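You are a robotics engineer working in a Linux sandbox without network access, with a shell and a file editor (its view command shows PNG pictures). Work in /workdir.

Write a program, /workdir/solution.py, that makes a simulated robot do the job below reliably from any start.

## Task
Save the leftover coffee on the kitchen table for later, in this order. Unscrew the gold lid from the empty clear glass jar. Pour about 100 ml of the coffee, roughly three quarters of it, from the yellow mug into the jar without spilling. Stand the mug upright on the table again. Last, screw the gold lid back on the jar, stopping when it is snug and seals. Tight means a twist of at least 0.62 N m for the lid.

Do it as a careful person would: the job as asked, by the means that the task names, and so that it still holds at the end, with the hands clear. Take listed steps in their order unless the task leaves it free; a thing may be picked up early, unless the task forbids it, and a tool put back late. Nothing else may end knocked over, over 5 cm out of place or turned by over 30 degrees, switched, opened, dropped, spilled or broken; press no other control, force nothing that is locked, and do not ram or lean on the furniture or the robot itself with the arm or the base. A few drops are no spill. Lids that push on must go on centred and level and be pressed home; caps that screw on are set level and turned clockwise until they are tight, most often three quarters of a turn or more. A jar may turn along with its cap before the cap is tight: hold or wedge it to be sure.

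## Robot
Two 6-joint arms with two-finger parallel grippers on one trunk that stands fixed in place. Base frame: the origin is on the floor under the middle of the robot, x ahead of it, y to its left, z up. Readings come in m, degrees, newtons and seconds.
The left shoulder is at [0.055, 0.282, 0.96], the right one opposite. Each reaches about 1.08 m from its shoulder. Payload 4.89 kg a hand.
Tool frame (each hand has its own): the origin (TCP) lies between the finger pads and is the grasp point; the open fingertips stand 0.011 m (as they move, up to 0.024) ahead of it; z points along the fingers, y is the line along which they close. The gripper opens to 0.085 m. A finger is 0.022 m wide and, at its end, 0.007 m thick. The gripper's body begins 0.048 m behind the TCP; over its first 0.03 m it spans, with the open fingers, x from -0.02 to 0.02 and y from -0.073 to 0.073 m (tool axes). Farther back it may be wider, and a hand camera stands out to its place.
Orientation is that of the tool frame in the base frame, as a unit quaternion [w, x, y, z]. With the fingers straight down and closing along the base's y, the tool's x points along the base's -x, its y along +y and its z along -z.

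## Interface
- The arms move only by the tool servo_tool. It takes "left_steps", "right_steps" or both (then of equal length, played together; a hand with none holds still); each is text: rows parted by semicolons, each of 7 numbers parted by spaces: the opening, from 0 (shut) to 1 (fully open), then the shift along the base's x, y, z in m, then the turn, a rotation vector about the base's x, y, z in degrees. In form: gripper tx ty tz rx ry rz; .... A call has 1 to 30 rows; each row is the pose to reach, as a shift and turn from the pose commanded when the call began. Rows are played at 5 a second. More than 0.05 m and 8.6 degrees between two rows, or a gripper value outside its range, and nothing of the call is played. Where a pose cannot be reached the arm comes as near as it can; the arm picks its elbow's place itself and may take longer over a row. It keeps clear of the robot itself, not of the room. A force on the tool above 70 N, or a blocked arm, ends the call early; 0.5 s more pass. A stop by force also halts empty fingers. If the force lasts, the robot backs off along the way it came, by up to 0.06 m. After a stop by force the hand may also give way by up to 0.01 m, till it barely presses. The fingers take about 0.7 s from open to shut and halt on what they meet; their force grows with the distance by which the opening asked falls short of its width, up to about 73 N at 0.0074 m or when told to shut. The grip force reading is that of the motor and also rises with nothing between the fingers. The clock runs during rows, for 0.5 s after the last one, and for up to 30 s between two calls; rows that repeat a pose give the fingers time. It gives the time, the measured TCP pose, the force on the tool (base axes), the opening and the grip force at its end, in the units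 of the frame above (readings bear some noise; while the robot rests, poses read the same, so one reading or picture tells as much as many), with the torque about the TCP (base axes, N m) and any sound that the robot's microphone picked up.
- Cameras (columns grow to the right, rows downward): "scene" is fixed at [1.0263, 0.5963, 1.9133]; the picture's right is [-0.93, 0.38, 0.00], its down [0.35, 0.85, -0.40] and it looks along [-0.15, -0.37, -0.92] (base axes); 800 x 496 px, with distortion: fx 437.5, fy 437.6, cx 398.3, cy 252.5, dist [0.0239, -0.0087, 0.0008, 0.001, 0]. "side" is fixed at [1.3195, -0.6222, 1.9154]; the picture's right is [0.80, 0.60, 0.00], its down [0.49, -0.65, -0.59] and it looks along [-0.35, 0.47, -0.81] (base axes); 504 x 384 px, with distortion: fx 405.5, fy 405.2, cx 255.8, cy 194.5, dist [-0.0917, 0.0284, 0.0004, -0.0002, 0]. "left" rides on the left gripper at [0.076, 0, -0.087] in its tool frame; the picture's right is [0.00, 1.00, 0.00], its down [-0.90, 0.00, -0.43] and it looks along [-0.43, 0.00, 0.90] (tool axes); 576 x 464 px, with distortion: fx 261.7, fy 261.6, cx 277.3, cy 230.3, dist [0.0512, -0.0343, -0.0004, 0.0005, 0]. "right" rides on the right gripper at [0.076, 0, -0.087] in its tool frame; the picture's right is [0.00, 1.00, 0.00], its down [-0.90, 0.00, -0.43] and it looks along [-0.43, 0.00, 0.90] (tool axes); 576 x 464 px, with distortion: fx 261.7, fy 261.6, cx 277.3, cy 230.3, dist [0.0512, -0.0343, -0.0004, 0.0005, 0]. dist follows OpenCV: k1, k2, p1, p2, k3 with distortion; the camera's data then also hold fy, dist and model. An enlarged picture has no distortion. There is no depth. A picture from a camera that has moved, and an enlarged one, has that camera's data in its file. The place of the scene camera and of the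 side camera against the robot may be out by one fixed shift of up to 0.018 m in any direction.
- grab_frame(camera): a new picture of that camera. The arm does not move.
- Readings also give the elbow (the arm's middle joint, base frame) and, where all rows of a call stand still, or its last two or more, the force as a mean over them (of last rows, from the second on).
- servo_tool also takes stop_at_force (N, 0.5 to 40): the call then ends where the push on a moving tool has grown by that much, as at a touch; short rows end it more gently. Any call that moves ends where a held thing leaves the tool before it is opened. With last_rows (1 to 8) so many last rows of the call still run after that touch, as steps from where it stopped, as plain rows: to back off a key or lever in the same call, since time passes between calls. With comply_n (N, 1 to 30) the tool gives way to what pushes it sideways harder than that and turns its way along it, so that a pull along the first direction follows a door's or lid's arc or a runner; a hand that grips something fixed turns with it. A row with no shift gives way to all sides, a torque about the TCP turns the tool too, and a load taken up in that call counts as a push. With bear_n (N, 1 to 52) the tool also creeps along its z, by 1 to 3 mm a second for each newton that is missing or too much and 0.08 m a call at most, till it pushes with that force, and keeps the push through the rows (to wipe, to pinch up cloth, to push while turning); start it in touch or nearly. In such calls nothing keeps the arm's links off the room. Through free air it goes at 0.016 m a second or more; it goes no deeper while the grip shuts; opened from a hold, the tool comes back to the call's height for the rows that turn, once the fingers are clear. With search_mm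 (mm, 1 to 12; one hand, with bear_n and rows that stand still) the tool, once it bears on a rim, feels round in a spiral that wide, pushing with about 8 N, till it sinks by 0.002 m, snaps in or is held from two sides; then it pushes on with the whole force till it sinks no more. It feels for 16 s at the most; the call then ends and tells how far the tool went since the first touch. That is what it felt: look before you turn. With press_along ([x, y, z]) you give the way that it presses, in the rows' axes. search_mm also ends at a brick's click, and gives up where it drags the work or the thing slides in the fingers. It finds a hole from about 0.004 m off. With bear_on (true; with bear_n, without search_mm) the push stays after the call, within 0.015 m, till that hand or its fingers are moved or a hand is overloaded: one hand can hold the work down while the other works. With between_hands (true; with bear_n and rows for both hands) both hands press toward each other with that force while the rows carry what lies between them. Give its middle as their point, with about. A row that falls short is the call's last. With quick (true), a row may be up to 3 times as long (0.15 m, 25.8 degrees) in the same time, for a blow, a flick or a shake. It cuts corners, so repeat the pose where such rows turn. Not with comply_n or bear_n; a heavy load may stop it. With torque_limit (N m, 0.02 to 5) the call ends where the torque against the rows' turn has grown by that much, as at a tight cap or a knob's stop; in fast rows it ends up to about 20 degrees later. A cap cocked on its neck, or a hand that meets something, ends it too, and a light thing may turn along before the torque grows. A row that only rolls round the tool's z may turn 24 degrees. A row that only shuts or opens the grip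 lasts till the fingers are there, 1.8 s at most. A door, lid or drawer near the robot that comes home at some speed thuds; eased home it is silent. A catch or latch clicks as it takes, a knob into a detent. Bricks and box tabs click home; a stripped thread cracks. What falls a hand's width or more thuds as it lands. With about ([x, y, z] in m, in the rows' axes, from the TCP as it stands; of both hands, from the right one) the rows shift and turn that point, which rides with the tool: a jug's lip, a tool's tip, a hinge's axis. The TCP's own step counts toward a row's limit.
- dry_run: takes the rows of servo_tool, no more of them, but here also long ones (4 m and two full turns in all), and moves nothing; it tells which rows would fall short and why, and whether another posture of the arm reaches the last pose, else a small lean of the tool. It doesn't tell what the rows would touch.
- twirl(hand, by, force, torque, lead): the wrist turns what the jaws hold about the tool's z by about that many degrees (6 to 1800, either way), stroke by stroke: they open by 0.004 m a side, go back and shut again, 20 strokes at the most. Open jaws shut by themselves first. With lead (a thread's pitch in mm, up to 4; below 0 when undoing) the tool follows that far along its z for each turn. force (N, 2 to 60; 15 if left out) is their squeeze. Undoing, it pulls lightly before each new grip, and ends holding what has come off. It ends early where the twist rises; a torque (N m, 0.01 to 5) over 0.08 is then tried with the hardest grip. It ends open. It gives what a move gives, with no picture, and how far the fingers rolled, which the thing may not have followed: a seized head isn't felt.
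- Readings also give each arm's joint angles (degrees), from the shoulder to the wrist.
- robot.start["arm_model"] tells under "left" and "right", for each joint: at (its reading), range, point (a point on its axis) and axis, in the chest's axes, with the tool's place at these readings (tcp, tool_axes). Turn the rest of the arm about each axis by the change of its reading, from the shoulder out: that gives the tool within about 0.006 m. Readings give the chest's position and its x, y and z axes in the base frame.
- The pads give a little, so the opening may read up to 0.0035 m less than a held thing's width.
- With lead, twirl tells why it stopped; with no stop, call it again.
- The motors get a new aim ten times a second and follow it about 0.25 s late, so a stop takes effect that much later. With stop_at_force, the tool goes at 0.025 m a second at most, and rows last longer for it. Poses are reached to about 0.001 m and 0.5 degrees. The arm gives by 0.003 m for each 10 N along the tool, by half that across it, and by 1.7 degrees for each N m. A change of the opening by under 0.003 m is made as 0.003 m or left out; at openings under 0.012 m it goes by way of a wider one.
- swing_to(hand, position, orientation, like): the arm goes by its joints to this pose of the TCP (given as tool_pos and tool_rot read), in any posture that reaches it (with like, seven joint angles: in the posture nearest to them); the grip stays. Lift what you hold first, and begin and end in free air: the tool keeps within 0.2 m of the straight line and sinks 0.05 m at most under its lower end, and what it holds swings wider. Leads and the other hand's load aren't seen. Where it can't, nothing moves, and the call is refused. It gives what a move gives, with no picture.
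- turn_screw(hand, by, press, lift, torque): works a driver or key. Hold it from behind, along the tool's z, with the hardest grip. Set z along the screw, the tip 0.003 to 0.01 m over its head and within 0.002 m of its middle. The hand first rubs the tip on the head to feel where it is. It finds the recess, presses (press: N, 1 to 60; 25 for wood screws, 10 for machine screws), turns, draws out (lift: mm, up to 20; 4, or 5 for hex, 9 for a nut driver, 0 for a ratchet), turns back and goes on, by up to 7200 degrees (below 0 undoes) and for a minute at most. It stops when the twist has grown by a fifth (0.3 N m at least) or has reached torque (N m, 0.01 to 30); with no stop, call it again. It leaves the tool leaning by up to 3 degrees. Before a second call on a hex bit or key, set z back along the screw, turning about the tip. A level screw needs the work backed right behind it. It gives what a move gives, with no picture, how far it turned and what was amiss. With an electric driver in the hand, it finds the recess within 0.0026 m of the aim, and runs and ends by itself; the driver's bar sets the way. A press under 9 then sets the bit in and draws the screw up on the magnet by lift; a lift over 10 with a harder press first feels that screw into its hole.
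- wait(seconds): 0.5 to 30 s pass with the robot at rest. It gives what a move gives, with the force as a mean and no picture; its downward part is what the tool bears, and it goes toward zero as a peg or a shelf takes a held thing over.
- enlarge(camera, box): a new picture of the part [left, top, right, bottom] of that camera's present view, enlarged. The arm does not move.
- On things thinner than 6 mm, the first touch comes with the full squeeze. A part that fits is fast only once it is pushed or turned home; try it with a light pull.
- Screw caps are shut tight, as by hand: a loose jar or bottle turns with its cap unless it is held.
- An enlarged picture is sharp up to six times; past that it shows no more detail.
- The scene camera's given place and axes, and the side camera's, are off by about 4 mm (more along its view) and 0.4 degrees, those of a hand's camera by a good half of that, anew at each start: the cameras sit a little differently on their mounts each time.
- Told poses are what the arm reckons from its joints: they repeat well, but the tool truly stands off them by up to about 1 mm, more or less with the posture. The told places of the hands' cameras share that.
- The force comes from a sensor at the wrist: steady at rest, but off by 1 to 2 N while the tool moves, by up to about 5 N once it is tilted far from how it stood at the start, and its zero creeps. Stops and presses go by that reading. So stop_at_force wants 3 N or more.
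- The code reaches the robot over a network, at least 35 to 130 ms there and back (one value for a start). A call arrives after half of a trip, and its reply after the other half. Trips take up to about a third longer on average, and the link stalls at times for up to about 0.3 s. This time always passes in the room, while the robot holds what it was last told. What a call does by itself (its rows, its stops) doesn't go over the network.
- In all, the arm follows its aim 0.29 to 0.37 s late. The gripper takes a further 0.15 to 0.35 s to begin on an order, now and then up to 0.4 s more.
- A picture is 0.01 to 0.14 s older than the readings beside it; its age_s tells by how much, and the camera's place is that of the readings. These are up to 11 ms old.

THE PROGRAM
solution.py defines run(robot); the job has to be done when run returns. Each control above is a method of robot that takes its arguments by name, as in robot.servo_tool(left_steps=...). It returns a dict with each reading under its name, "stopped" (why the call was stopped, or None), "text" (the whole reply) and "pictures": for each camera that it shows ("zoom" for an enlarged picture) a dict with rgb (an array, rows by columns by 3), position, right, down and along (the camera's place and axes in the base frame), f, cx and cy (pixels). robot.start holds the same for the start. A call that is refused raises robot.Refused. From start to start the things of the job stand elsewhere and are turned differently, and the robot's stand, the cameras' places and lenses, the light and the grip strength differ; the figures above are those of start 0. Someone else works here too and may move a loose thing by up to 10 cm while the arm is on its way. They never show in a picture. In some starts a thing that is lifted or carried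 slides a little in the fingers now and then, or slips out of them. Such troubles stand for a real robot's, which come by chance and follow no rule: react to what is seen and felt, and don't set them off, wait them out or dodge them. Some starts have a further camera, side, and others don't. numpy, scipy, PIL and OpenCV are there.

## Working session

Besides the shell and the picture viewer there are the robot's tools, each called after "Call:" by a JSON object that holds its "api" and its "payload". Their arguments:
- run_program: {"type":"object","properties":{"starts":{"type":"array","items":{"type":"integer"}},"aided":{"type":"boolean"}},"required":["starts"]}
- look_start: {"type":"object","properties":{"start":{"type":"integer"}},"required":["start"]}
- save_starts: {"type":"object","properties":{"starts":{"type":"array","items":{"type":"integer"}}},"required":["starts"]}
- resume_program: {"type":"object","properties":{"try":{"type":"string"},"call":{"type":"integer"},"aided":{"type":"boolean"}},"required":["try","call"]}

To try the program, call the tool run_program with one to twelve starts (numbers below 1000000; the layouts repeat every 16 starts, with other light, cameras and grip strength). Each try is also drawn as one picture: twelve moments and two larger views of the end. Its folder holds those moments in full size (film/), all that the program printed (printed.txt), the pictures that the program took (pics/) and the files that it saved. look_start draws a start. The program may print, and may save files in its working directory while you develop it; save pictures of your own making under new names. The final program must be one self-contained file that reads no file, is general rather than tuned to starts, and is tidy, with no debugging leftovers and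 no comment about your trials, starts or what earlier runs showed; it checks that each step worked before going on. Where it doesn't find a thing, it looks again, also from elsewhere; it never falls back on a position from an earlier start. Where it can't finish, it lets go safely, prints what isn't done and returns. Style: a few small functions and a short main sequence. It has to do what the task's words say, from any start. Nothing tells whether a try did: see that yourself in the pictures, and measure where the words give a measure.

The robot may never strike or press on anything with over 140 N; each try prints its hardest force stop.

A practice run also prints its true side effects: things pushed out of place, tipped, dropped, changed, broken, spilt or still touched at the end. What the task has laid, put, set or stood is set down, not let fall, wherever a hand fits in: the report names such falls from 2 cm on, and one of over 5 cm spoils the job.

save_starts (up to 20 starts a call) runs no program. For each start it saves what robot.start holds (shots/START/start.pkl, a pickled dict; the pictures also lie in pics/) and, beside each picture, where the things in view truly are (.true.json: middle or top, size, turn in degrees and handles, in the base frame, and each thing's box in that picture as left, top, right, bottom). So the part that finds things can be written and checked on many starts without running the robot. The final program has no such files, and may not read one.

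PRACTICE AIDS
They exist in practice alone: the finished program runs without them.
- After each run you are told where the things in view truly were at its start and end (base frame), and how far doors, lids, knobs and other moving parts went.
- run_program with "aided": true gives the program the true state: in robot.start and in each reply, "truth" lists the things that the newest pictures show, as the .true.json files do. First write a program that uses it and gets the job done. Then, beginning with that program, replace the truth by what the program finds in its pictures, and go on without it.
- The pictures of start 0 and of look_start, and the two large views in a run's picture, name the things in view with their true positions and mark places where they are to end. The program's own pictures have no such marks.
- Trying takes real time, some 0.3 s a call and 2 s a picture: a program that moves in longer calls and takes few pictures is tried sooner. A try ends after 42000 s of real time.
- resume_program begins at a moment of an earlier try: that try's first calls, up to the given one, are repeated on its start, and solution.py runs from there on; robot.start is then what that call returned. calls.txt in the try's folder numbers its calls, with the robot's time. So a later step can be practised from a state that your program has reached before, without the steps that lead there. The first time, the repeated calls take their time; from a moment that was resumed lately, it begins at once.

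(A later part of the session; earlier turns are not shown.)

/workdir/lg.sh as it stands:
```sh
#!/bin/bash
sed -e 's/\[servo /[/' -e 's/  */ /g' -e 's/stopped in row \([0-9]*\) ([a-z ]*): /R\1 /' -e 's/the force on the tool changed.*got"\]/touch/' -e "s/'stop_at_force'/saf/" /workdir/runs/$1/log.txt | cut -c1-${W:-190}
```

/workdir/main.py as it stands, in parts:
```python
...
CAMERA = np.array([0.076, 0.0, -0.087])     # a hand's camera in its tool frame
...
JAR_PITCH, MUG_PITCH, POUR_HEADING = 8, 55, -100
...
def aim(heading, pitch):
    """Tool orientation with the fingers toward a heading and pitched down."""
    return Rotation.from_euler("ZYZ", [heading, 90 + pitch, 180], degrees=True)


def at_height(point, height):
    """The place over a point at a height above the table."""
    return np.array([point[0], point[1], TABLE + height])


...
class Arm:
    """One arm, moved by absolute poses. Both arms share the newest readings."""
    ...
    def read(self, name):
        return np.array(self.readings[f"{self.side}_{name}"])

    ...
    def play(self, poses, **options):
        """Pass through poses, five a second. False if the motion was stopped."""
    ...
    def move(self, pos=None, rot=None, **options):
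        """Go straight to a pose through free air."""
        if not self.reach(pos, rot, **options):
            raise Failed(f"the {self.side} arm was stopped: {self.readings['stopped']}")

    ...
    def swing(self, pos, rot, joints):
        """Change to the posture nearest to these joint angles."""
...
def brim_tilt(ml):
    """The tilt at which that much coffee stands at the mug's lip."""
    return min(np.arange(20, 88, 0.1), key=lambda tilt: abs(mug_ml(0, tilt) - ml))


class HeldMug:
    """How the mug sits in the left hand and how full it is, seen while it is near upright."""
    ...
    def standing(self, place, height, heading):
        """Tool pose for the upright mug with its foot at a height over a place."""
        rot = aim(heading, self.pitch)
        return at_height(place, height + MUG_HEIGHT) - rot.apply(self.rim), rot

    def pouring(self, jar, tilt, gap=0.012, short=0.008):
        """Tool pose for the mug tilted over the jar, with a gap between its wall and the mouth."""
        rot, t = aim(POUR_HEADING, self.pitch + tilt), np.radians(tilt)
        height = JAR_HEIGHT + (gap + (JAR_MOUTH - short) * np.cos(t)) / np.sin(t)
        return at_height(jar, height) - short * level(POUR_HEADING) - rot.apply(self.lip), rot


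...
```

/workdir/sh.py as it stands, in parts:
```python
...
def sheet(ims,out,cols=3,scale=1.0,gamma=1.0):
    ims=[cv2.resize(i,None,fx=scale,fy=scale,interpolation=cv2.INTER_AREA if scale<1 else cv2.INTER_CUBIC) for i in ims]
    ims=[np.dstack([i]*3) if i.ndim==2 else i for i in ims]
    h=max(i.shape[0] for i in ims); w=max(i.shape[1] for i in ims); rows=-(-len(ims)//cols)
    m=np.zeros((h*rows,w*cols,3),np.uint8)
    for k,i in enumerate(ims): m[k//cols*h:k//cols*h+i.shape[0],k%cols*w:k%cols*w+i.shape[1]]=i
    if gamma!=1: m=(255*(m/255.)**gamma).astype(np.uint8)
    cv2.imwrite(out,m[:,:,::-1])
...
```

```bash
cd /workdir && W=170 ./lg.sh 011_start1 | sed -n 1,200p; cat runs/011_start1/calls.txt | sed -n 60,95p | cut -c1-140
```

```text
== survey
[l t=1.8] p=[0.5194 0.4205 1.12 ] f=[-0.3 -0.3 0.8] mz=-0.01 o=0.0851 jar[0.803,0.106,0.8] 178/0 mug[0.82,-0.008,0.8] 130/0
[r t=5.8] p=[ 0.7849 -0.0267 1.1097] f=[-0.4 -0.3 -0.2] mz=-0.01 o=0.0851 jar[0.803,0.106,0.8] 178/0 lid[0.803,0.106,0.845] 178/0 mug[0.82,-0.008,0.8] 130/0
 pic r t=None jar[0.803,0.106,0.8] 178/0 lid[0.803,0.106,0.845] 178/0 mug[0.82,-0.008,0.8] 130/0
 find_fingers [ 1. -0.4 -2.9] 0.57
 find_circle coffee [ 0.8295 -0.0197 0.791 ] 0.92
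[r t=7.8] p=[ 0.8138 -0.0471 0.9597] f=[-0.5 -0.6 -0.1] mz=0.01 o=0.0851 jar[0.803,0.106,0.8] 178/0 lid[0.803,0.106,0.845] 178/0 mug[0.82,-0.008,0.8] 130/0
 pic r t=None jar[0.803,0.106,0.8] 178/0 lid[0.803,0.106,0.845] 178/0 mug[0.82,-0.008,0.8] 130/0
 find_fingers [ 1.7 -0.4 -3.1] 0.72
 find_circle coffee [ 0.8292 -0.0202 0.791 ] 0.88
 find_circle lid [0.8019 0.1052 0.853 ] 0.99
[r t=10.0] p=[0.786 0.0783 0.9719] f=[-0.4 -0.4 0. ] mz=-0.01 o=0.0851 jar[0.803,0.106,0.8] 178/0 lid[0.803,0.106,0.845] 178/0 mug[0.82,-0.008,0.8] 130/0
 pic r t=None jar[0.803,0.106,0.8] 178/0 lid[0.803,0.106,0.845] 178/0 mug[0.82,-0.008,0.8] 130/0
 find_fingers [ 1.6 -0.6 -3.3] 0.47
 find_circle lid [0.8019 0.1056 0.853 ] 1.0
[r t=12.5] p=[ 0.7896 -0.0145 1.1097] f=[-0.3 -0.3 -0.4] mz=-0.01 o=0.0851 jar[0.803,0.106,0.8] 178/0 lid[0.803,0.106,0.845] 178/0 mug[0.82,-0.008,0.8] 130/0
 pic r t=None jar[0.803,0.106,0.8] 178/0 lid[0.803,0.106,0.845] 178/0 mug[0.82,-0.008,0.8] 130/0
 find_fingers [-0.3 -0.2 -4. ] 0.57
[r t=14.0] p=[ 0.7505 -0.0943 1.1096] f=[ 0.2 -0.4 0. ] mz=0.04 o=0.0851 jar[0.803,0.106,0.8] 178/0 lid[0.803,0.106,0.845] 178/0 mug[0.82,-0.008,0.8] 130/0
 pic r t=None jar[0.803,0.106,0.8] 178/0 lid[0.803,0.106,0.845] 178/0 mug[0.82,-0.008,0.8] 130/0
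 find_fingers [ 1.7 -0.7 -4. ] 0.54
 find_handle 128
== hold_jar
[swing l t=18.4] p=[0.58 0.2198 1.0201] f=[ 3.3 -0.8 -1.7] mz=0.09 o=0.0851 jar[0.803,0.106,0.8] 178/0 lid[0.803,0.106,0.845] 178/0 mug[0.82,-0.008,0.8] 130/0
[r t=20.6] p=[0.7862 0.0789 0.9713] f=[-0.6 -0.3 0.2] mz=-0.01 o=0.0851 jar[0.803,0.106,0.8] 178/0 lid[0.803,0.106,0.845] 178/0 mug[0.82,-0.008,0.8] 130/0
 pic r t=None jar[0.803,0.106,0.8] 178/0 lid[0.803,0.106,0.845] 178/0 mug[0.82,-0.008,0.8] 130/0
 find_fingers [ 2. -0.5 -3.2] 0.5
 find_circle lid [0.802 0.1058 0.853 ] 1.0
[l t=22.6] p=[0.6323 0.1412 0.9491] f=[ 3. -0.5 -1. ] mz=0.08 o=0.0851 jar[0.803,0.106,0.8] 178/0 lid[0.803,0.106,0.845] 178/0 mug[0.82,-0.008,0.8] 130/0
[l t=24.6] p=[0.736 0.1208 0.8259] f=[ 3.3 -0.3 -2.2] mz=0.03 o=0.0851 jar[0.803,0.106,0.8] 178/0 lid[0.803,0.106,0.845] 178/0 mug[0.82,-0.008,0.8] 130/0
 pic r t=None jar[0.803,0.106,0.8] 178/0 lid[0.803,0.106,0.845] 178/0 mug[0.82,-0.008,0.8] 130/0
 find_fingers [-1.4 -0.6 -2.6] 0.36
 find_circle lid [0.802 0.1058 0.853 ] 1.0
[l t=28.3] p=[0.7987 0.1063 0.8103] f=[ 3.5 0.3 -1.3] mz=-0.07 o=0.0851 {saf: 8} jar[0.803,0.106,0.8] 178/0 lid[0.803,0.106,0.845] 178/0 mug[0.82,-0.008,0.8] 130/0
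[l t=30.8] p=[0.7987 0.1066 0.8102] f=[ 2.9 0.4 -2.3] mz=-0.01 o=0.0723 jar[0.803,0.105,0.8] 178/0 lid[0.803,0.105,0.845] 178/0 mug[0.82,-0.008,0.8] 130/0
== draw_jar_near
[l t=31.8] p=[0.7988 0.1063 0.8195] f=[ 3.3 -0.5 -3.7] mz=0.05 o=0.0723 jar[0.803,0.105,0.809] 178/0 lid[0.803,0.105,0.854] 178/0 mug[0.82,-0.008,0.8] 130/0
[l t=33.2] p=[0.7617 0.0976 0.8208] f=[ 3.3 -0.5 -4. ] mz=0.05 o=0.0723 jar[0.766,0.096,0.81] 178/0 lid[0.766,0.096,0.855] 178/0 mug[0.82,-0.008,0.8] 130/0
[l t=34.2] p=[0.7616 0.0976 0.8205] f=[ 3.4 -0.3 -4. ] mz=0.02 o=0.0723 jar[0.766,0.096,0.81] 178/0 lid[0.766,0.096,0.855] 178/0 mug[0.82,-0.008,0.8] 130/0
[l t=36.0] p=[0.761 0.0973 0.8106] f=[ 3.6 -0.3 -1.6] mz=0.01 o=0.0723 {saf: 4} ["R6 touch jar[0.765,0.096,0.8] 178/0 lid[0.766,0.096,0.845] 178/0 mug[0.82,-0.008,0.8] 13
== unscrew
[r t=37.0] p=[0.7484 0.0696 0.9723] f=[-0.1 -0.3 0.6] mz=0.01 o=0.0851 jar[0.765,0.096,0.8] 178/1 lid[0.765,0.096,0.845] 178/1 mug[0.82,-0.008,0.8] 130/0
 pic r t=None jar[0.765,0.096,0.8] 178/1 lid[0.765,0.096,0.845] 178/1 mug[0.82,-0.008,0.8] 130/0
 find_fingers [-7.8 3.8 6.7] 0.47
 find_circle lid [0.7639 0.0954 0.853 ] 0.98
[r t=40.0] p=[0.7642 0.0954 0.9122] f=[-0.4 -0.5 0. ] mz=0.0 o=0.0851 jar[0.765,0.096,0.8] 178/1 lid[0.765,0.096,0.845] 178/1 mug[0.82,-0.008,0.8] 130/0
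 pic r t=None jar[0.765,0.096,0.8] 178/1 lid[0.765,0.096,0.845] 178/1 mug[0.82,-0.008,0.8] 130/0
 find_fingers [ 0.7 -0.9 -4.7] 0.73
 find_circle lid [0.7641 0.0968 0.853 ] 0.96
[r t=43.2] p=[0.7641 0.0955 0.8615] f=[0.1 0.4 0.4] mz=0.02 o=0.0851 {saf: 8} jar[0.765,0.096,0.8] 178/1 lid[0.765,0.096,0.845] 178/1 mug[0.82,-0.008,0.8] 130/0
[r t=45.1] p=[0.7645 0.0957 0.8617] f=[1. 0.3 3.1] mz=0.02 o=0.0624 jar[0.765,0.096,0.8] 178/1 lid[0.765,0.095,0.845] 178/1 mug[0.82,-0.008,0.8] 130/0
[r t=47.7] p=[0.7635 0.0952 0.8629] f=[-3.2 -2.2 2.9] mz=-0.06 o=0.0624 jar[0.764,0.096,0.8] -178/1 lid[0.764,0.096,0.846] -92/1 mug[0.82,-0.008,0.8] 130/0
[r t=49.7] p=[0.7632 0.0951 0.8631] f=[-0.3 0. -0.1] mz=0.0 o=0.073 jar[0.763,0.096,0.8] -178/1 lid[0.764,0.096,0.846] -92/1 mug[0.82,-0.008,0.8] 130/0
[r t=51.7] p=[0.765 0.0954 0.8613] f=[ 0.2 -0.2 0.3] mz=0.01 o=0.073 jar[0.763,0.096,0.8] -178/1 lid[0.764,0.096,0.846] -92/1 mug[0.82,-0.008,0.8] 130/0
[r t=54.2] p=[0.7646 0.0951 0.8616] f=[-1.4 -1.8 2.5] mz=-0.01 o=0.0627 jar[0.763,0.096,0.8] -178/1 lid[0.764,0.096,0.846] -92/1 mug[0.82,-0.008,0.8] 130/0
[r t=56.8] p=[0.7644 0.096 0.8626] f=[-0.7 1.9 2.1] mz=-0.07 o=0.0627 jar[0.763,0.096,0.8] -178/1 lid[0.764,0.096,0.847] -2/1 mug[0.82,-0.008,0.8] 130/0
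[r t=58.4] p=[0.7646 0.0956 0.8622] f=[ 0.2 -0.4 0.3] mz=-0.01 o=0.0736 jar[0.763,0.096,0.8] -178/1 lid[0.764,0.096,0.847] -2/1 mug[0.82,-0.008,0.8] 130/0
[r t=60.2] p=[0.7641 0.0955 0.8627] f=[0.5 0.1 0.9] mz=0.01 o=0.0736 jar[0.763,0.096,0.8] -178/1 lid[0.764,0.096,0.847] -2/1 mug[0.82,-0.008,0.8] 130/0
[r t=62.6] p=[0.7638 0.0954 0.8633] f=[ 0. -0.2 0.9] mz=-0.01 o=0.0624 jar[0.763,0.096,0.8] -178/1 lid[0.764,0.096,0.847] -2/1 mug[0.82,-0.008,0.8] 130/0
[r t=65.2] p=[0.7639 0.0956 0.8644] f=[0.5 1.7 0.4] mz=-0.06 o=0.0624 jar[0.763,0.096,0.8] -178/1 lid[0.764,0.096,0.848] 88/1 mug[0.82,-0.008,0.8] 130/0
[r t=66.7] p=[0.7641 0.0957 0.8655] f=[-3.3 1.4 -1.4] mz=-0.01 o=0.0624 {saf: 6} ["R4 touch jar[0.763,0.096,0.801] -178/1 lid[0.764,0.096,0.849] 88/1 mug[0.82,-0.008,0.8]
[r t=68.2] p=[0.7642 0.096 0.8651] f=[0.2 0. 0. ] mz=0.0 o=0.0733 jar[0.763,0.096,0.801] -178/1 lid[0.764,0.096,0.849] 88/1 mug[0.82,-0.008,0.8] 130/0
[r t=70.0] p=[0.7637 0.095 0.8633] f=[0.3 0.3 0.5] mz=0.01 o=0.0733 jar[0.763,0.096,0.801] -178/1 lid[0.764,0.096,0.849] 88/1 mug[0.82,-0.008,0.8] 130/0
[r t=71.8] p=[0.764 0.0952 0.8637] f=[0.6 0.3 0.9] mz=0.01 o=0.0627 jar[0.763,0.096,0.801] -178/1 lid[0.764,0.096,0.849] 88/1 mug[0.82,-0.008,0.8] 130/0
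[r t=74.4] p=[0.7639 0.0952 0.8646] f=[-0.1 1.1 0.2] mz=0.0 o=0.0627 jar[0.763,0.096,0.801] -178/1 lid[0.764,0.095,0.85] 178/1 mug[0.82,-0.008,0.8] 130/0
[r t=76.6] p=[0.764 0.0951 0.8767] f=[ 0.3 0. -0.1] mz=-0.01 o=0.0627 {saf: 6} jar[0.763,0.096,0.801] -178/1 lid[0.764,0.095,0.862] 178/1 mug[0.82,-0.008,0.8] 130/0
== lay_lid
[r t=77.6] p=[0.764 0.095 0.8931] f=[0. 0.2 0.1] mz=0.01 o=0.0627 jar[0.763,0.096,0.801] -178/1 lid[0.764,0.095,0.878] 178/1 mug[0.82,-0.008,0.8] 130/0
[r t=79.8] p=[ 0.7459 -0.1046 0.8928] f=[ 0.1 -0.3 0.5] mz=-0.01 o=0.0627 jar[0.763,0.096,0.801] -178/1 lid[0.746,-0.105,0.878] -170/1 mug[0.82,-0.008,0.8] 130/0
[r t=81.5] p=[ 0.7474 -0.1044 0.7909] f=[0.3 0. 0.8] mz=0.02 o=0.0627 jar[0.763,0.096,0.801] -178/1 lid[0.747,-0.105,0.776] -170/1 mug[0.82,-0.008,0.8] 130/0
[r t=84.1] p=[ 0.7474 -0.1041 0.7733] f=[-1.2 -0.6 2.1] mz=0.04 o=0.0627 {saf: 4} ["R10 touch jar[0.763,0.096,0.801] -178/1 lid[0.747,-0.104,0.759] -170/1 mug[0.82,-0.008
[r t=85.8] p=[ 0.7472 -0.1041 0.773 ] f=[ 0. -0.6 0. ] mz=0.0 o=0.0851 jar[0.763,0.096,0.801] -178/1 lid[0.746,-0.104,0.759] -169/0 mug[0.82,-0.008,0.8] 130/0
[r t=87.4] p=[ 0.7473 -0.1041 0.8727] f=[-0.2 0.1 0. ] mz=-0.01 o=0.0851 jar[0.763,0.096,0.801] -178/1 lid[0.746,-0.104,0.759] -169/0 mug[0.82,-0.008,0.8] 130/0
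[r t=91.0] p=[ 0.5192 -0.4198 1.1203] f=[ 0.2 -0.2 0.5] mz=0.02 o=0.0851 jar[0.763,0.096,0.801] -178/1 lid[0.746,-0.104,0.759] -169/0 mug[0.82,-0.008,0.8] 130/0
[l t=92.6] p=[0.7613 0.097 0.8112] f=[ 3.8 -0.7 -2. ] mz=0.08 o=0.0851 jar[0.764,0.095,0.8] -177/2 lid[0.746,-0.104,0.759] -169/0 mug[0.82,-0.008,0.8] 130/0
[l t=94.0] p=[0.6931 0.1114 0.8261] f=[ 3.7 -0.4 -1.4] mz=0.03 o=0.0851 jar[0.764,0.095,0.8] -177/2 lid[0.746,-0.104,0.759] -169/0 mug[0.82,-0.008,0.8] 130/0
[l t=96.2] p=[0.6066 0.1301 1.016 ] f=[ 3.9 -0.7 -2.3] mz=0.07 o=0.0851 jar[0.764,0.095,0.8] -177/2 lid[0.746,-0.104,0.759] -169/0 mug[0.82,-0.008,0.8] 130/0
== take_mug
[swing l t=100.3] p=[0.7205 0.1505 1.0599] f=[ 0.1 -0.7 -0.6] mz=0.08 o=0.0851 jar[0.764,0.095,0.8] -177/2 lid[0.746,-0.104,0.759] -169/0 mug[0.82,-0.008,0.8] 130/0
[l t=102.2] p=[0.8084 0.0034 0.9598] f=[-0.5 -1. 0.1] mz=0.1 o=0.0851 jar[0.764,0.095,0.8] -177/2 lid[0.746,-0.104,0.759] -169/0 mug[0.82,-0.008,0.8] 130/0
 pic l t=None jar[0.764,0.095,0.8] -177/2 lid[0.746,-0.104,0.759] -169/0 mug[0.82,-0.008,0.8] 130/0
 find_fingers [ 2.2 -1.9 2.2] 0.66
 find_circle coffee [ 0.8302 -0.0205 0.791 ] 0.86
 find_handle 128
[l t=104.0] p=[ 0.8182 -0.0054 0.8832] f=[-0.4 -0.9 -0.4] mz=0.13 o=0.0851 jar[0.764,0.095,0.8] -177/2 lid[0.746,-0.104,0.759] -169/0 mug[0.82,-0.008,0.8] 130/0
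 pic l t=None jar[0.764,0.095,0.8] -177/2 lid[0.746,-0.104,0.759] -169/0 mug[0.82,-0.008,0.8] 130/0
 find_fingers [ 1.4 -1.5 2.1] 0.62
 find_circle coffee [ 0.8296 -0.0201 0.7924] 0.84
[l t=107.6] p=[ 0.829 -0.0199 0.8235] f=[ 1.2 -0.7 1. ] mz=0.02 o=0.0851 {saf: 8} jar[0.764,0.095,0.8] -177/2 lid[0.746,-0.104,0.759] -169/0 mug[0.82,-0.008,0.8] 130/0
[l t=110.1] p=[ 0.8291 -0.0197 0.8236] f=[ 0.7 -1.3 -0.2] mz=0.1 o=0.0733 jar[0.764,0.095,0.8] -177/2 lid[0.746,-0.104,0.759] -169/0 mug[0.82,-0.008,0.8] 130/0
[l t=113.1] p=[ 0.8301 -0.0208 0.9517] f=[ 0.1 -1.6 -3.7] mz=0.1 o=0.0733 jar[0.764,0.095,0.8] -177/2 lid[0.746,-0.104,0.759] -169/0 mug[0.821,-0.01,0.928] 130/0
 pic l t=None jar[0.764,0.095,0.8] -177/2 lid[0.746,-0.104,0.759] -169/0 mug[0.821,-0.01,0.928] 130/0
 find_circle rim [ 0.8313 -0.0202 0.9765] 0.42
 find_circle coffee [ 0.8309 -0.0216 0.9215] 0.72
 HELD ml=125.9 pitch=55.9 rim=[ 0.0146 -0.0013 -0.0201]
== tip_out
[l t=119.9] p=[0.7762 0.168 0.9367] f=[ 1.3 -0.2 -3.5] mz=0.02 o=0.0733 jar[0.764,0.095,0.8] -177/2 lid[0.746,-0.104,0.759] -169/0 mug[0.781,0.194,0.929] 81/43
 pic l t=None jar[0.764,0.095,0.8] -177/2 lid[0.746,-0.104,0.759] -169/0 mug[0.78,0.194,0.929] 81/43
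 find_circle ring [0.7634 0.0938 0.829 ] 0.97
[l t=122.9] p=[0.7709 0.1421 0.8928] f=[ 0.8 0.1 -3.8] mz=0.02 o=0.0733 jar[0.764,0.095,0.8] -177/2 lid[0.746,-0.104,0.759] -169/0 mug[0.775,0.169,0.891] 82/55
[l t=129.7] p=[0.7684 0.1326 0.8972] f=[ 2.9 1.1 -4.3] mz=0.25 o=0.0733 jar[0.764,0.095,0.8] -177/2 lid[0.746,-0.104,0.759] -169/0 mug[0.773,0.157,0.908] 88/81
[l t=132.2] p=[0.7703 0.1451 0.8953] f=[ 0. 0.1 -2.6] mz=0.01 o=0.0733 jar[0.764,0.095,0.8] -177/2 lid[0.746,-0.104,0.759] -169/0 mug[0.775,0.171,0.889] 82/45
[l t=133.8] p=[0.7749 0.1659 0.9359] f=[-0.2 -0.2 -2.1] mz=-0.04 o=0.0733 jar[0.764,0.095,0.8] -177/2 lid[0.746,-0.104,0.759] -169/0 mug[0.779,0.192,0.928] 82/43
[l t=137.8] p=[ 0.8285 -0.021 0.9514] f=[-0.7 -0.6 -2.5] mz=0.13 o=0.0733 jar[0.764,0.095,0.8] -177/2 lid[0.746,-0.104,0.759] -169/0 mug[0.819,-0.009,0.928] 130/1
 pic l t=None jar[0.764,0.095,0.8] -177/2 lid[0.746,-0.104,0.759] -169/0 mug[0.819,-0.009,0.928] 130/1
 find_circle rim [ 0.8294 -0.0204 0.9763] 0.43
 find_circle coffee [ 0.8281 -0.0206 0.8885] 0.57
 HELD ml=17.3 pitch=55.4 rim=[ 0.014 -0.0011 -0.0206]
== stand_mug
[l t=142.6] p=[ 0.8295 -0.0212 0.8343] f=[-0.4 -0.7 -2.4] mz=0.13 o=0.0733 jar[0.764,0.095,0.8] -177/2 lid[0.746,-0.104,0.759] -169/0 mug[0.82,-0.01,0.811] 130/0
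[l t=144.6] p=[ 0.83 -0.0213 0.8237] f=[ 0.4 -1.5 -0.2] mz=0.1 o=0.0733 {saf: 4} ["R7 touch jar[0.764,0.095,0.8] -177/2 lid[0.746,-0.104,0.759] -169/0 mug[0.821,-0.01,0.8
[l t=146.4] p=[ 0.83 -0.0213 0.8237] f=[ 0.2 -1.1 0.8] mz=0.1 o=0.0851 jar[0.764,0.095,0.8] -177/2 lid[0.746,-0.104,0.759] -169/0 mug[0.821,-0.01,0.8] 130/0
[l t=147.6] p=[ 0.8185 -0.0075 0.8778] f=[ 0.6 -1.2 0.8] mz=0.06 o=0.0851 jar[0.764,0.095,0.8] -177/2 lid[0.746,-0.104,0.759] -169/0 mug[0.821,-0.01,0.8] 130/0
[l t=149.3] p=[ 0.8189 -0.0076 1.011 ] f=[ 0.1 -0.8 0.7] mz=0.06 o=0.0851 jar[0.764,0.095,0.8] -177/2 lid[0.746,-0.104,0.759] -169/0 mug[0.821,-0.01,0.8] 130/0
[l t=150.5] p=[0.81 0.0032 0.96 ] f=[ 0. -1. 0.] mz=0.09 o=0.0851 jar[0.764,0.095,0.8] -177/2 lid[0.746,-0.104,0.759] -169/0 mug[0.821,-0.01,0.8] 130/0
 pic l t=None jar[0.764,0.095,0.8] -177/2 lid[0.746,-0.104,0.759] -169/0 mug[0.821,-0.01,0.8] 130/0
 find_fingers [ 1.8 -1.8 2.4] 0.62
 find_circle rim [ 0.8317 -0.0213 0.8469] 0.73
 find_circle coffee [ 0.8285 -0.0225 0.7893] 0.77
== hold_jar
[swing l t=154.8] p=[0.5798 0.2201 1.0198] f=[ 3.4 -0.6 -2.1] mz=0.04 o=0.0851 jar[0.764,0.095,0.8] -177/2 lid[0.746,-0.104,0.759] -169/0 mug[0.821,-0.01,0.8] 130/0
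[r t=159.7] p=[0.7477 0.0665 0.9597] f=[-0.4 -0.6 -0.1] mz=0.0 o=0.0851 jar[0.764,0.095,0.8] -177/2 lid[0.746,-0.104,0.759] -169/0 mug[0.821,-0.01,0.8] 130/0
 pic r t=None jar[0.764,0.095,0.8] -177/2 lid[0.746,-0.104,0.759] -169/0 mug[0.821,-0.01,0.8] 130/0
 find_fingers [ 1.7 -0.2 -3.5] 0.55
 find_circle ring [0.765 0.0943 0.829 ] 0.86
[l t=162.0] p=[0.596 0.1299 0.9498] f=[ 2.5 0.8 -2. ] mz=-0.1 o=0.0851 jar[0.764,0.095,0.8] -177/2 lid[0.746,-0.104,0.759] -169/0 mug[0.821,-0.01,0.8] 130/0
[l t=164.0] p=[0.6983 0.1086 0.8256] f=[ 3.3 0.2 -1.4] mz=-0.04 o=0.0851 jar[0.764,0.095,0.8] -177/2 lid[0.746,-0.104,0.759] -169/0 mug[0.821,-0.01,0.8] 130/0
 pic r t=None jar[0.764,0.095,0.8] -177/2 lid[0.746,-0.104,0.759] -169/0 mug[0.821,-0.01,0.8] 130/0
 find_fingers [-8.5 4. 7.1] 0.51
 find_circle ring [0.7646 0.0944 0.829 ] 0.84
[l t=167.7] p=[0.7618 0.0953 0.8096] f=[ 3.2 0.3 -2.1] mz=-0.05 o=0.0851 {saf: 8} jar[0.764,0.095,0.8] -177/2 lid[0.746,-0.104,0.759] -169/0 mug[0.821,-0.01,0.8] 130/0
[l t=170.4] p=[0.7617 0.0954 0.8097] f=[ 3.1 0.8 -1.5] mz=-0.08 o=0.0717 jar[0.764,0.094,0.8] -178/2 lid[0.746,-0.104,0.759] -169/0 mug[0.821,-0.01,0.8] 130/0
== screw_on
[r t=171.4] p=[0.7495 0.067 0.9595] f=[ 0.4 0.2 -0.3] mz=0.0 o=0.0851 jar[0.764,0.094,0.8] -178/2 lid[0.746,-0.104,0.759] -169/0 mug[0.821,-0.01,0.8] 130/0
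 pic r t=None jar[0.764,0.094,0.8] -178/2 lid[0.746,-0.104,0.759] -169/0 mug[0.821,-0.01,0.8] 130/0
 find_fingers [-6.5 3.2 5.3] 0.45
 find_circle ring [0.7646 0.0943 0.829 ] 0.85
[r t=174.8] p=[ 0.7308 -0.13 0.9602] f=[0.3 0.2 0. ] mz=0.01 o=0.0851 jar[0.764,0.094,0.8] -178/2 lid[0.746,-0.104,0.759] -169/0 mug[0.821,-0.01,0.8] 130/0
 pic r t=None jar[0.764,0.094,0.8] -178/2 lid[0.746,-0.104,0.759] -169/0 mug[0.821,-0.01,0.8] 130/0
 find_fingers [ 1.7 -0.7 -3.7] 0.63
 find_circle lid [ 0.7455 -0.1032 0.766 ] 0.99
[r t=180.2] p=[ 0.745 -0.1032 0.8254] f=[0.1 0.3 0. ] mz=0.01 o=0.0851 jar[0.764,0.094,0.8] -178/2 lid[0.746,-0.104,0.759] -169/0 mug[0.821,-0.01,0.8] 130/0
 pic r t=None jar[0.764,0.094,0.8] -178/2 lid[0.746,-0.104,0.759] -169/0 mug[0.821,-0.01,0.8] 130/0
 find_fingers [-0.2 -1.6 -4. ] 0.75
 find_circle lid [ 0.7445 -0.1056 0.766 ] 0.88
[r t=183.4] p=[ 0.7458 -0.1031 0.7748] f=[0. 0.1 0.7] mz=0.01 o=0.0851 {saf: 8} jar[0.764,0.094,0.8] -178/2 lid[0.746,-0.104,0.759] -169/0 mug[0.821,-0.01,0.8] 130/0
[r t=185.9] p=[ 0.7459 -0.1032 0.7749] f=[ 0.5 -0.3 1. ] mz=0.02 o=0.0627 jar[0.764,0.094,0.8] -178/2 lid[0.746,-0.103,0.758] -169/0 mug[0.821,-0.01,0.8] 130/0
[r t=187.5] p=[ 0.7458 -0.1029 0.8928] f=[ 0.1 -0.1 0. ] mz=0.0 o=0.0627 jar[0.764,0.094,0.8] -178/2 lid[0.745,-0.103,0.876] -169/0 mug[0.821,-0.01,0.8] 130/0
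[r t=189.7] p=[0.7644 0.094 0.8924] f=[ 0.2 -0.5 0.6] mz=0.0 o=0.0627 jar[0.764,0.094,0.8] -178/2 lid[0.764,0.094,0.876] -180/0 mug[0.821,-0.01,0.8] 130/0
[r t=190.6] p=[0.7648 0.0939 0.8782] f=[0.2 0. 0.8] mz=0.01 o=0.0627 jar[0.764,0.094,0.8] -178/2 lid[0.764,0.094,0.862] -180/0 mug[0.821,-0.01,0.8] 130/0
[r t=192.3] p=[0.7649 0.0939 0.8721] f=[0.1 0. 1.4] mz=0.02 o=0.0627 {saf: 4} ["R5 touch jar[0.764,0.094,0.8] -178/2 lid[0.764,0.094,0.856] -180/0 mug[0.821,-0.01,0.8] 13
[r t=196.3] p=[0.765 0.093 0.8637] f=[ 0.5 -3.6 4.6] mz=0.07 o=0.0627 {'bear_n': 5, 'torque_limit': 0.8} jar[0.764,0.095,0.8] -178/1 lid[0.765,0.094,0.847] 90/1 mug[0.821
[r t=198.8] p=[0.765 0.0926 0.8641] f=[0.5 0.1 0.2] mz=0.0 o=0.0733 jar[0.764,0.094,0.8] -178/1 lid[0.765,0.093,0.847] 90/1 mug[0.821,-0.01,0.8] 130/0
[r t=200.6] p=[0.7652 0.0942 0.8617] f=[0.5 0.4 0.6] mz=0.0 o=0.0733 jar[0.764,0.094,0.8] -178/1 lid[0.765,0.093,0.847] 90/1 mug[0.821,-0.01,0.8] 130/0
[r t=203.3] p=[0.7656 0.0937 0.8622] f=[ 0.9 -1.1 2.9] mz=0.01 o=0.0624 jar[0.764,0.094,0.8] -178/1 lid[0.765,0.094,0.847] 90/1 mug[0.821,-0.01,0.8] 130/0
[r t=207.3] p=[0.7644 0.0925 0.8613] f=[ 0.9 -4.4 3.9] mz=0.06 o=0.0624 {'bear_n': 5, 'torque_limit': 0.8} jar[0.764,0.095,0.8] -178/1 lid[0.764,0.094,0.846] 0/1 mug[0.82
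[r t=209.8] p=[0.7644 0.0921 0.8613] f=[0. 0.2 0.5] mz=0.0 o=0.0733 jar[0.764,0.094,0.8] -178/1 lid[0.764,0.093,0.846] 0/1 mug[0.821,-0.01,0.8] 130/0
[r t=211.6] p=[0.7653 0.0936 0.8599] f=[0. 0. 0.4] mz=0.01 o=0.0733 jar[0.764,0.094,0.8] -178/1 lid[0.764,0.093,0.846] 0/1 mug[0.821,-0.01,0.8] 130/0
[r t=213.3] p=[0.7654 0.0938 0.8603] f=[ 0.7 -3.1 0.9] mz=0.02 o=0.0627 jar[0.764,0.094,0.8] -178/1 lid[0.764,0.094,0.846] 0/1 mug[0.821,-0.01,0.8] 130/0
[r t=217.4] p=[0.7651 0.0928 0.8592] f=[-1.8 -5.2 7.2] mz=0.04 o=0.0627 {'bear_n': 5, 'torque_limit': 0.8} jar[0.764,0.095,0.8] -177/1 lid[0.765,0.094,0.845] -90/1 mug[0.
[r t=220.6] p=[0.7649 0.0923 0.8594] f=[0.7 0. 0.5] mz=0.0 o=0.0733 jar[0.764,0.094,0.8] -178/1 lid[0.764,0.093,0.845] -90/1 mug[0.821,-0.01,0.8] 130/0
[r t=222.4] p=[0.7644 0.094 0.8577] f=[0.4 0.3 0.3] mz=0.0 o=0.0733 jar[0.764,0.094,0.8] -178/1 lid[0.764,0.093,0.845] -90/1 mug[0.821,-0.01,0.8] 130/0
[r t=224.2] p=[0.7653 0.0938 0.858 ] f=[ 0.7 -1.1 2.8] mz=0.02 o=0.0624 jar[0.764,0.094,0.8] -177/1 lid[0.764,0.094,0.845] -90/1 mug[0.821,-0.01,0.8] 130/0
[r t=226.2] p=[0.7648 0.0933 0.8577] f=[-0.2 -0.2 1.7] mz=-0.93 o=0.0624 {'bear_n': 5, 'torque_limit': 0.8} ['R7 the torque grew by the amount asked; the commanded pose i
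[wait r t=227.8] p=[0.7649 0.0933 0.8577] f=[-0.1 1.3 0.7] mz=-1.07 o=0.0624 {'seconds': 1} jar[0.763,0.094,0.8] -177/1 lid[0.764,0.094,0.845] -121/1 mug[0.821,-0.01,0.8]
[r t=229.6] p=[0.7649 0.0933 0.8576] f=[0.7 0.3 0.1] mz=0.0 o=0.0851 jar[0.764,0.094,0.8] -179/1 lid[0.764,0.094,0.845] -123/1 mug[0.821,-0.01,0.8] 130/0
[r t=231.2] p=[0.7649 0.0936 0.9568] f=[ 0.3 0.2 -0.2] mz=-0.01 o=0.0851 jar[0.764,0.094,0.8] -179/1 lid[0.764,0.094,0.845] -123/1 mug[0.821,-0.01,0.8] 130/0
[r t=234.8] p=[ 0.5203 -0.4201 1.1208] f=[-0.1 0.5 0.5] mz=-0.01 o=0.0851 jar[0.764,0.094,0.8] -179/1 lid[0.764,0.094,0.845] -123/1 mug[0.821,-0.01,0.8] 130/0
[l t=236.3] p=[0.7617 0.0957 0.8096] f=[ 2.5 0.1 -2.6] mz=-0.02 o=0.0851 jar[0.764,0.094,0.8] -179/2 lid[0.765,0.093,0.845] -123/2 mug[0.821,-0.01,0.8] 130/0
[l t=237.7] p=[0.6937 0.1111 0.8243] f=[ 3.6 -0.7 -1.1] mz=0.04 o=0.0851 jar[0.764,0.094,0.8] -179/2 lid[0.765,0.093,0.845] -123/2 mug[0.821,-0.01,0.8] 130/0
[l t=239.9] p=[0.6068 0.1318 1.014 ] f=[ 2.6 -0.2 -1.2] mz=0.02 o=0.0851 jar[0.764,0.094,0.8] -179/2 lid[0.765,0.093,0.845] -123/2 mug[0.821,-0.01,0.8] 130/0
60 107.6 s servo_tool
61 110.1 s servo_tool
62 113.1 s servo_tool
63 113.2 s grab_frame
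64 119.9 s servo_tool
65 120.0 s grab_frame
66 122.9 s servo_tool
67 129.7 s servo_tool
68 132.2 s servo_tool
69 133.8 s servo_tool
70 137.8 s servo_tool
71 137.9 s grab_frame
72 142.6 s servo_tool
73 144.6 s servo_tool
74 146.4 s servo_tool
75 147.6 s servo_tool
76 149.3 s servo_tool
77 150.5 s servo_tool
78 150.6 s grab_frame
79 154.8 s swing_to
80 159.7 s servo_tool
81 159.8 s grab_frame
82 162.0 s servo_tool
83 164.0 s servo_tool
84 164.0 s grab_frame
85 167.7 s servo_tool
86 170.4 s servo_tool
87 171.4 s servo_tool
88 171.5 s grab_frame
89 174.8 s servo_tool
90 174.9 s grab_frame
91 180.2 s servo_tool
92 180.3 s grab_frame
93 183.4 s servo_tool
94 185.9 s servo_tool
95 187.5 s servo_tool
```

```bash
cd /workdir && cat > e1.py <<'EOF'

from PIL import Image
def zoom_at(robot, cam, P, half, name):
    pic = robot.grab_frame(camera=cam)["pictures"][cam]
    d = P - np.array(pic["position"]); z = d @ np.array(pic["along"])
    u = pic["cx"] + pic["f"] * (d @ np.array(pic["right"])) / z; v = pic["cy"] + pic["f"] * (d @ np.array(pic["down"])) / z
    h = pic["f"] * half / z
    return [int(u - h), int(v - h), int(u + h), int(v + h)]
def snap(robot, cam, box, name):
    r = robot.enlarge(camera=cam, box=box)
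    Image.fromarray(r["pictures"]["zoom"]["rgb"]).save(name + ".png")
class T: pass
def run(robot):
    readings = dict(robot.start)
    left, right = Arm(robot, "left", readings), Arm(robot, "right", readings)
    left.width = 0; left.camera_error = np.array([2.2, -1.9, 2.2]) / 1000
    table = T(); table.jar = np.array([0.7634, 0.0938, 0.829]); table.mug = np.array([0.8302, -0.0205, 0.79])
    mug = HeldMug(left, -50, MUG_PITCH)
    keep = mug.ml - 100
    first, last = brim_tilt(mug.ml), brim_tilt(keep)
    ready = 42
    left.move(*mug.pouring(table.jar, ready, gap=0.055, short=0.03), step=0.015, turn=4)
    rot = aim(35, 0)
    right.swing(np.array([0.52, -0.06, 0.95]) - rot.apply(CAMERA), rot, None or list(right.read("joint angles")))
    box = zoom_at(robot, "right", at_height(table.jar, 0.07), 0.09, "a")
    left.move(*mug.pouring(table.jar, first - 6), step=0.008, turn=2)
    tilts = np.linspace(first - 5, last, 20)
    for k in range(5):
        left.play([mug.pouring(table.jar, t) for t in tilts[4 * k:4 * k + 4]])
        snap(robot, "right", box, f"z{k}")
    for k in range(5, 8):
        left.play([mug.pouring(table.jar, last)] * 2)
        snap(robot, "right", box, f"z{k}")
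    left.play([mug.pouring(table.jar, t) for t in np.arange(last - 4, ready, -4)])
    snap(robot, "right", box, "z8")
    left.move(*mug.pouring(table.jar, ready, gap=0.055, short=0.03), step=0.015, turn=4)
    left.move(*mug.standing(table.mug, 0.13, -50), step=0.015, turn=4)
    HeldMug(left, -50, mug.pitch)
EOF
cat main.py dev.py e1.py > solution.py; cat sh.py
```

```text
import pickle,glob,cv2,numpy as np,sys
def ld(f):
    s=pickle.load(open(f,'rb')); s['pic']['rgb']=cv2.imdecode(s['pic']['rgb'],1); 
    for k in ('position','right','down','along'): s['pic'][k]=np.array(s['pic'][k])
    s['T']={t['name']:t for t in (s['truth'] or [])}; s['file']=f
    return s
def get(run,tag):
    return [ld(f) for f in sorted(glob.glob(f'/workdir/runs/{run}/shot*_{tag}.pkl'))]
def sheet(ims,out,cols=3,scale=1.0,gamma=1.0):
    ims=[cv2.resize(i,None,fx=scale,fy=scale,interpolation=cv2.INTER_AREA if scale<1 else cv2.INTER_CUBIC) for i in ims]
    ims=[np.dstack([i]*3) if i.ndim==2 else i for i in ims]
    h=max(i.shape[0] for i in ims); w=max(i.shape[1] for i in ims); rows=-(-len(ims)//cols)
    m=np.zeros((h*rows,w*cols,3),np.uint8)
    for k,i in enumerate(ims): m[k//cols*h:k//cols*h+i.shape[0],k%cols*w:k%cols*w+i.shape[1]]=i
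    if gamma!=1: m=(255*(m/255.)**gamma).astype(np.uint8)
    cv2.imwrite(out,m[:,:,::-1])
if __name__=='__main__':
    run=sys.argv[1]; ims=[s['pic']['rgb'] for t in sys.argv[4:] for s in get(run,t)]
    sheet(ims,'/workdir/pics/a.png',int(sys.argv[2]),float(sys.argv[3]),0.8)
```

Call:
{"api": "resume_program", "payload": {"try": "011_start1", "call": 62, "aided": true}}

```text
start 1: the program ran to its end; ended at 149 s after 26 calls; force stops 0; side effects: spilled 11 ml, which were soaked up; mug table is still touched; picture: runs/012_start1/film.png
truly, at the start (base frame, m): empty jar middle [0.803, 0.106, 0.8], turned 178.0 degrees; mug middle [0.82, -0.008, 0.8], turned 130.0 degrees; kitchen table top [0.945, -0.075, 0.75], turned 180.0 degrees; lid middle [0.803, 0.106, 0.845], turned 178.0 degrees; folded glasses middle [0.675, 0.26, 0.771], turned -118.0 degrees; sweetener box middle [0.715, -0.22, 0.778], turned 165.0 degrees; milk carton middle [0.97, 0.15, 0.809], turned -155.0 degrees
truly, at the end (base frame, m): empty jar middle [0.764, 0.095, 0.8], turned -177.0 degrees; mug middle [0.819, -0.009, 0.929], turned 131.0 degrees; kitchen table top [0.945, -0.075, 0.75], turned 180.0 degrees; lid middle [0.746, -0.104, 0.759], turned -169.0 degrees; sweetener box middle [0.715, -0.22, 0.778], turned 165.0 degrees; milk carton middle [0.97, 0.15, 0.809], turned -155.0 degrees; biscuit middle [0.808, -0.24, 0.778], turned 156.0 degrees; teaspoon middle [1.035, 0.06, 0.756], turned -130.0 degrees; biscuit middle [0.824, -0.246, 0.778], turned 157.0 degrees; biscuit middle [0.84, -0.253, 0.778], turned 157.0 degrees; tablecloth middle [1.011, -0.11, 0.739], its own corners [[1.02, 0.41, 0.751], [0.591, -0.108, 0.656], [1.02,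 -0.631, 0.751], [1.297, -0.112, 0.504]], 89% lying open; biscuit middle [0.856, -0.259, 0.778], turned 157.0 degrees; folded glasses middle [0.675, 0.26, 0.771], turned -118.0 degrees; biscuit middle [0.873, -0.266, 0.778], turned 156.0 degrees; biscuit middle [0.889, -0.272, 0.778], turned 156.0 degrees; biscuit middle [0.905, -0.279, 0.778], turned 156.0 degrees
truly, parts that move: jug lid turns from 0 (shut) to 75 (open) degrees: -0 at the start, -0 to -0 on the way, -0 at the end
```

```bash
cd /workdir && cat > zs.py <<'EOF'
import sys,glob,cv2
from sh import sheet
run=sys.argv[1]; pat=sys.argv[2]; cols=int(sys.argv[3]); sc=float(sys.argv[4])
fs=sorted(glob.glob(f'runs/{run}/{pat}.png'))
ims=[cv2.imread(f)[:,:,::-1] for f in fs]
print(len(ims),ims[0].shape)
sheet(ims,'pics/a.png',cols,sc,float(sys.argv[5]) if len(sys.argv)>5 else 0.85)
EOF
python3 zs.py 012_start1 'z*' 3 0.9; ./lg.sh 012_start1 | cut -c1-170 | grep -v "^ pic"
```

```text
9 (461, 576, 3)
 find_circle rim [ 0.8313 -0.0201 0.9766] 0.42
 find_circle coffee [ 0.8308 -0.0215 0.9214] 0.75
 HELD ml=125.2 pitch=55.7 rim=[ 0.0146 -0.0012 -0.0201]
[l t=119.8] p=[0.7753 0.166 0.9362] f=[ 0. -0.6 -3.9] mz=-0.01 o=0.0733 jar[0.764,0.095,0.8] -177/2 lid[0.746,-0.104,0.759] -169/0 mug[0.78,0.192,0.929] 82/43
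[swing r t=124.0] p=[ 0.5914 -0.01 0.8736] f=[ 0.7 -0.3 1. ] mz=0.11 o=0.0851 jar[0.764,0.095,0.8] -177/2 lid[0.746,-0.104,0.759] -169/0 mug[0.78,0.192,0.929] 81/43
[l t=126.2] p=[0.7707 0.1427 0.8933] f=[ 1.5 0.2 -3.2] mz=0.05 o=0.0733 jar[0.764,0.095,0.8] -177/2 lid[0.746,-0.104,0.759] -169/0 mug[0.775,0.17,0.891] 82/55
[l t=127.8] p=[0.7702 0.1406 0.8934] f=[ 1.8 1.2 -4.6] mz=0.07 o=0.0733 jar[0.764,0.095,0.8] -177/2 lid[0.746,-0.104,0.759] -169/0 mug[0.775,0.168,0.894] 82/59
[l t=129.6] p=[0.7701 0.1387 0.8951] f=[ 2.1 0.7 -4.7] mz=0.11 o=0.0733 jar[0.764,0.095,0.8] -177/2 lid[0.746,-0.104,0.759] -169/0 mug[0.775,0.165,0.898] 83/65
[l t=131.4] p=[0.7698 0.1376 0.8949] f=[ 2.1 1.3 -3.5] mz=0.12 o=0.0733 jar[0.764,0.095,0.8] -177/2 lid[0.746,-0.104,0.759] -169/0 mug[0.774,0.164,0.901] 83/70
[l t=133.4] p=[0.7696 0.1348 0.8956] f=[ 3.2 0.4 -3.9] mz=0.27 o=0.0733 jar[0.764,0.095,0.8] -177/2 lid[0.746,-0.104,0.759] -169/0 mug[0.774,0.16,0.904] 85/75
[l t=135.2] p=[0.7685 0.1322 0.897 ] f=[ 2.5 1. -4.2] mz=0.17 o=0.0733 jar[0.764,0.095,0.8] -177/2 lid[0.746,-0.104,0.759] -169/0 mug[0.773,0.157,0.908] 87/81
[l t=136.6] p=[0.7687 0.1323 0.8963] f=[ 2.8 1.1 -3.9] mz=0.2 o=0.0733 jar[0.764,0.095,0.8] -177/2 lid[0.746,-0.104,0.759] -169/0 mug[0.773,0.157,0.907] 87/81
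[l t=138.1] p=[0.7691 0.1315 0.8967] f=[ 2.5 1.3 -4. ] mz=0.18 o=0.0733 jar[0.764,0.095,0.8] -177/2 lid[0.746,-0.104,0.759] -169/0 mug[0.773,0.156,0.907] 87/81
[l t=139.5] p=[0.769 0.1327 0.8967] f=[ 2.6 0.6 -3.8] mz=0.2 o=0.0733 jar[0.764,0.095,0.8] -177/2 lid[0.746,-0.104,0.759] -169/0 mug[0.773,0.157,0.908] 87/81
[l t=142.4] p=[0.771 0.1441 0.8949] f=[ 0.6 0.2 -2.4] mz=0.01 o=0.0733 jar[0.764,0.095,0.8] -177/2 lid[0.746,-0.104,0.759] -169/0 mug[0.775,0.17,0.888] 81/45
[l t=144.3] p=[0.7749 0.1652 0.9353] f=[ 1.2 0. -3. ] mz=0.0 o=0.0733 jar[0.764,0.095,0.8] -177/2 lid[0.746,-0.104,0.759] -169/0 mug[0.779,0.192,0.928] 82/43
[l t=148.4] p=[ 0.8283 -0.0205 0.9522] f=[ 0.5 -0.6 -1.6] mz=0.05 o=0.0733 jar[0.764,0.095,0.8] -177/2 lid[0.746,-0.104,0.759] -169/0 mug[0.819,-0.009,0.929] 131/0
 find_circle rim [ 0.8293 -0.0203 0.9771] 0.43
 find_circle coffee [ 0.828 -0.0206 0.8886] 0.51
 HELD ml=14.6 pitch=55.4 rim=[ 0.0144 -0.0009 -0.0203]
```

View /workdir/pics/a.png

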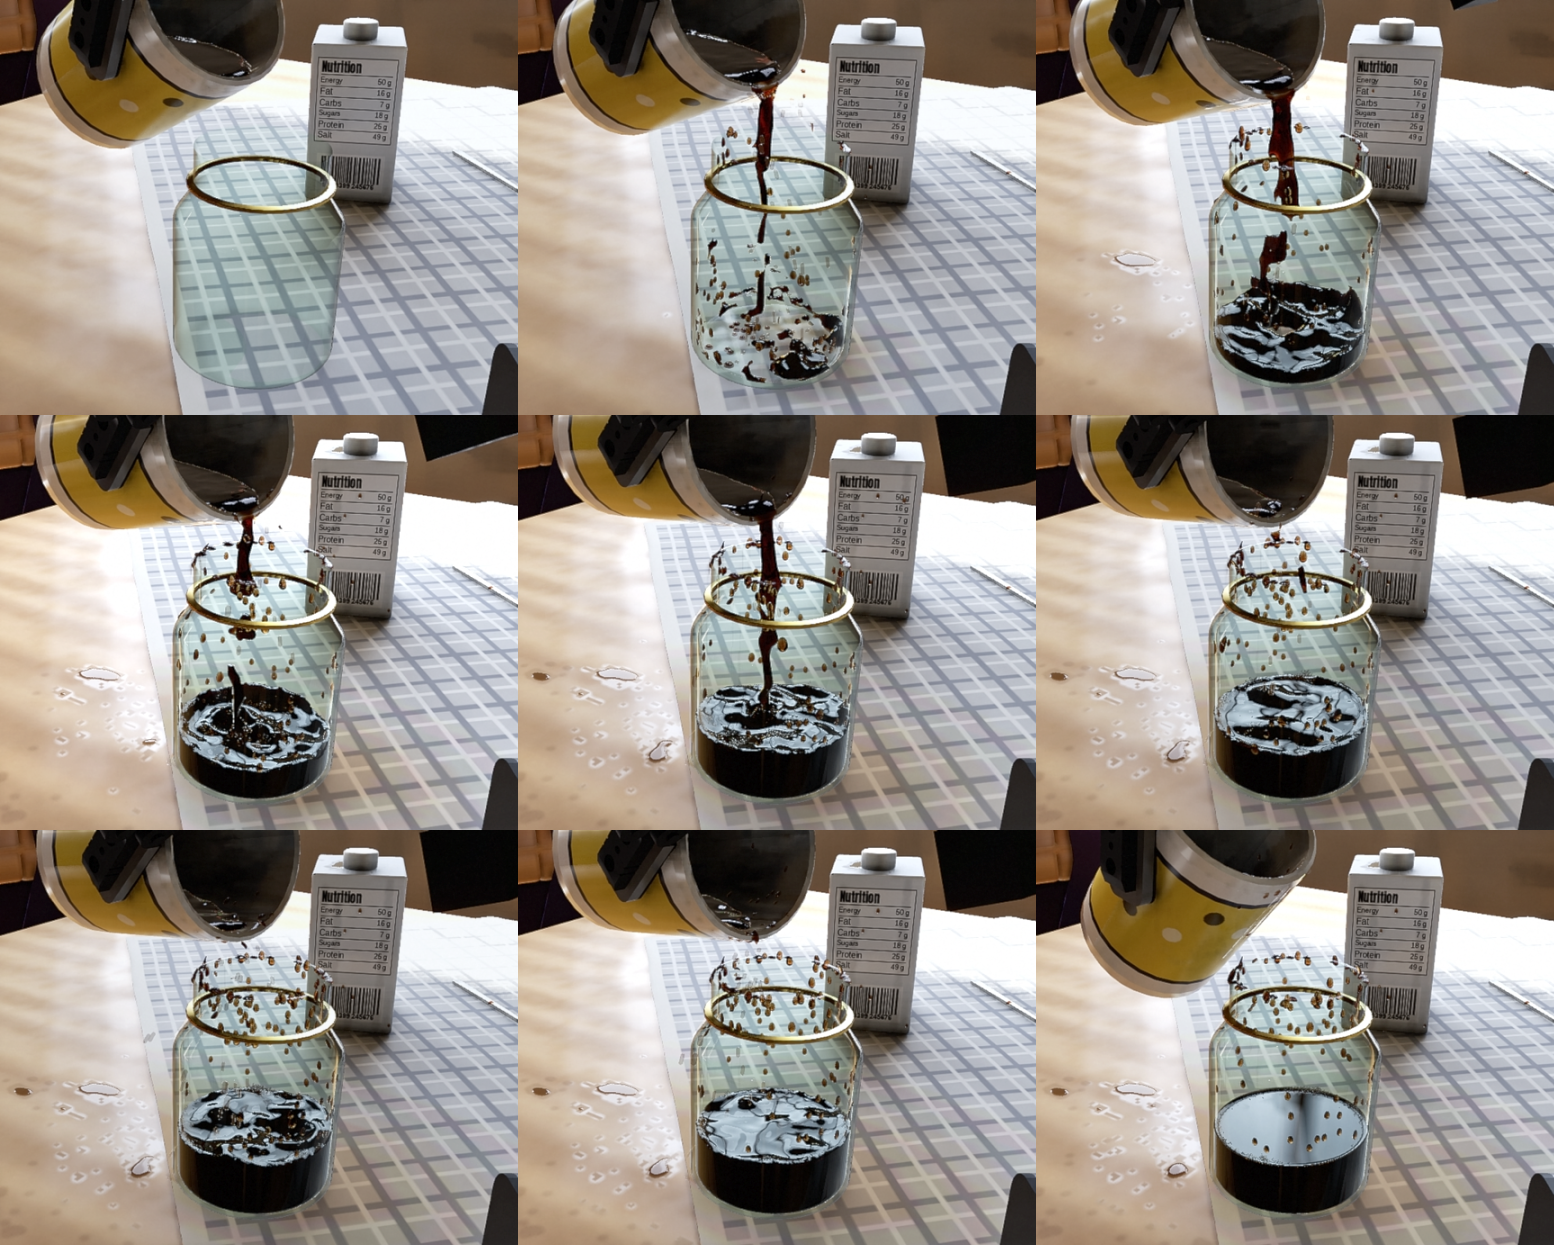

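```bash
cd /workdir && python3 -c "
import cv2
from sh import sheet
ims=[cv2.imread(f'runs/012_start1/z{k}.png')[:260,:400,::-1] for k in (1,2,3,4)]
sheet(ims,'pics/a.png',2,1.9,0.8)"
```

```text
(no output)
```

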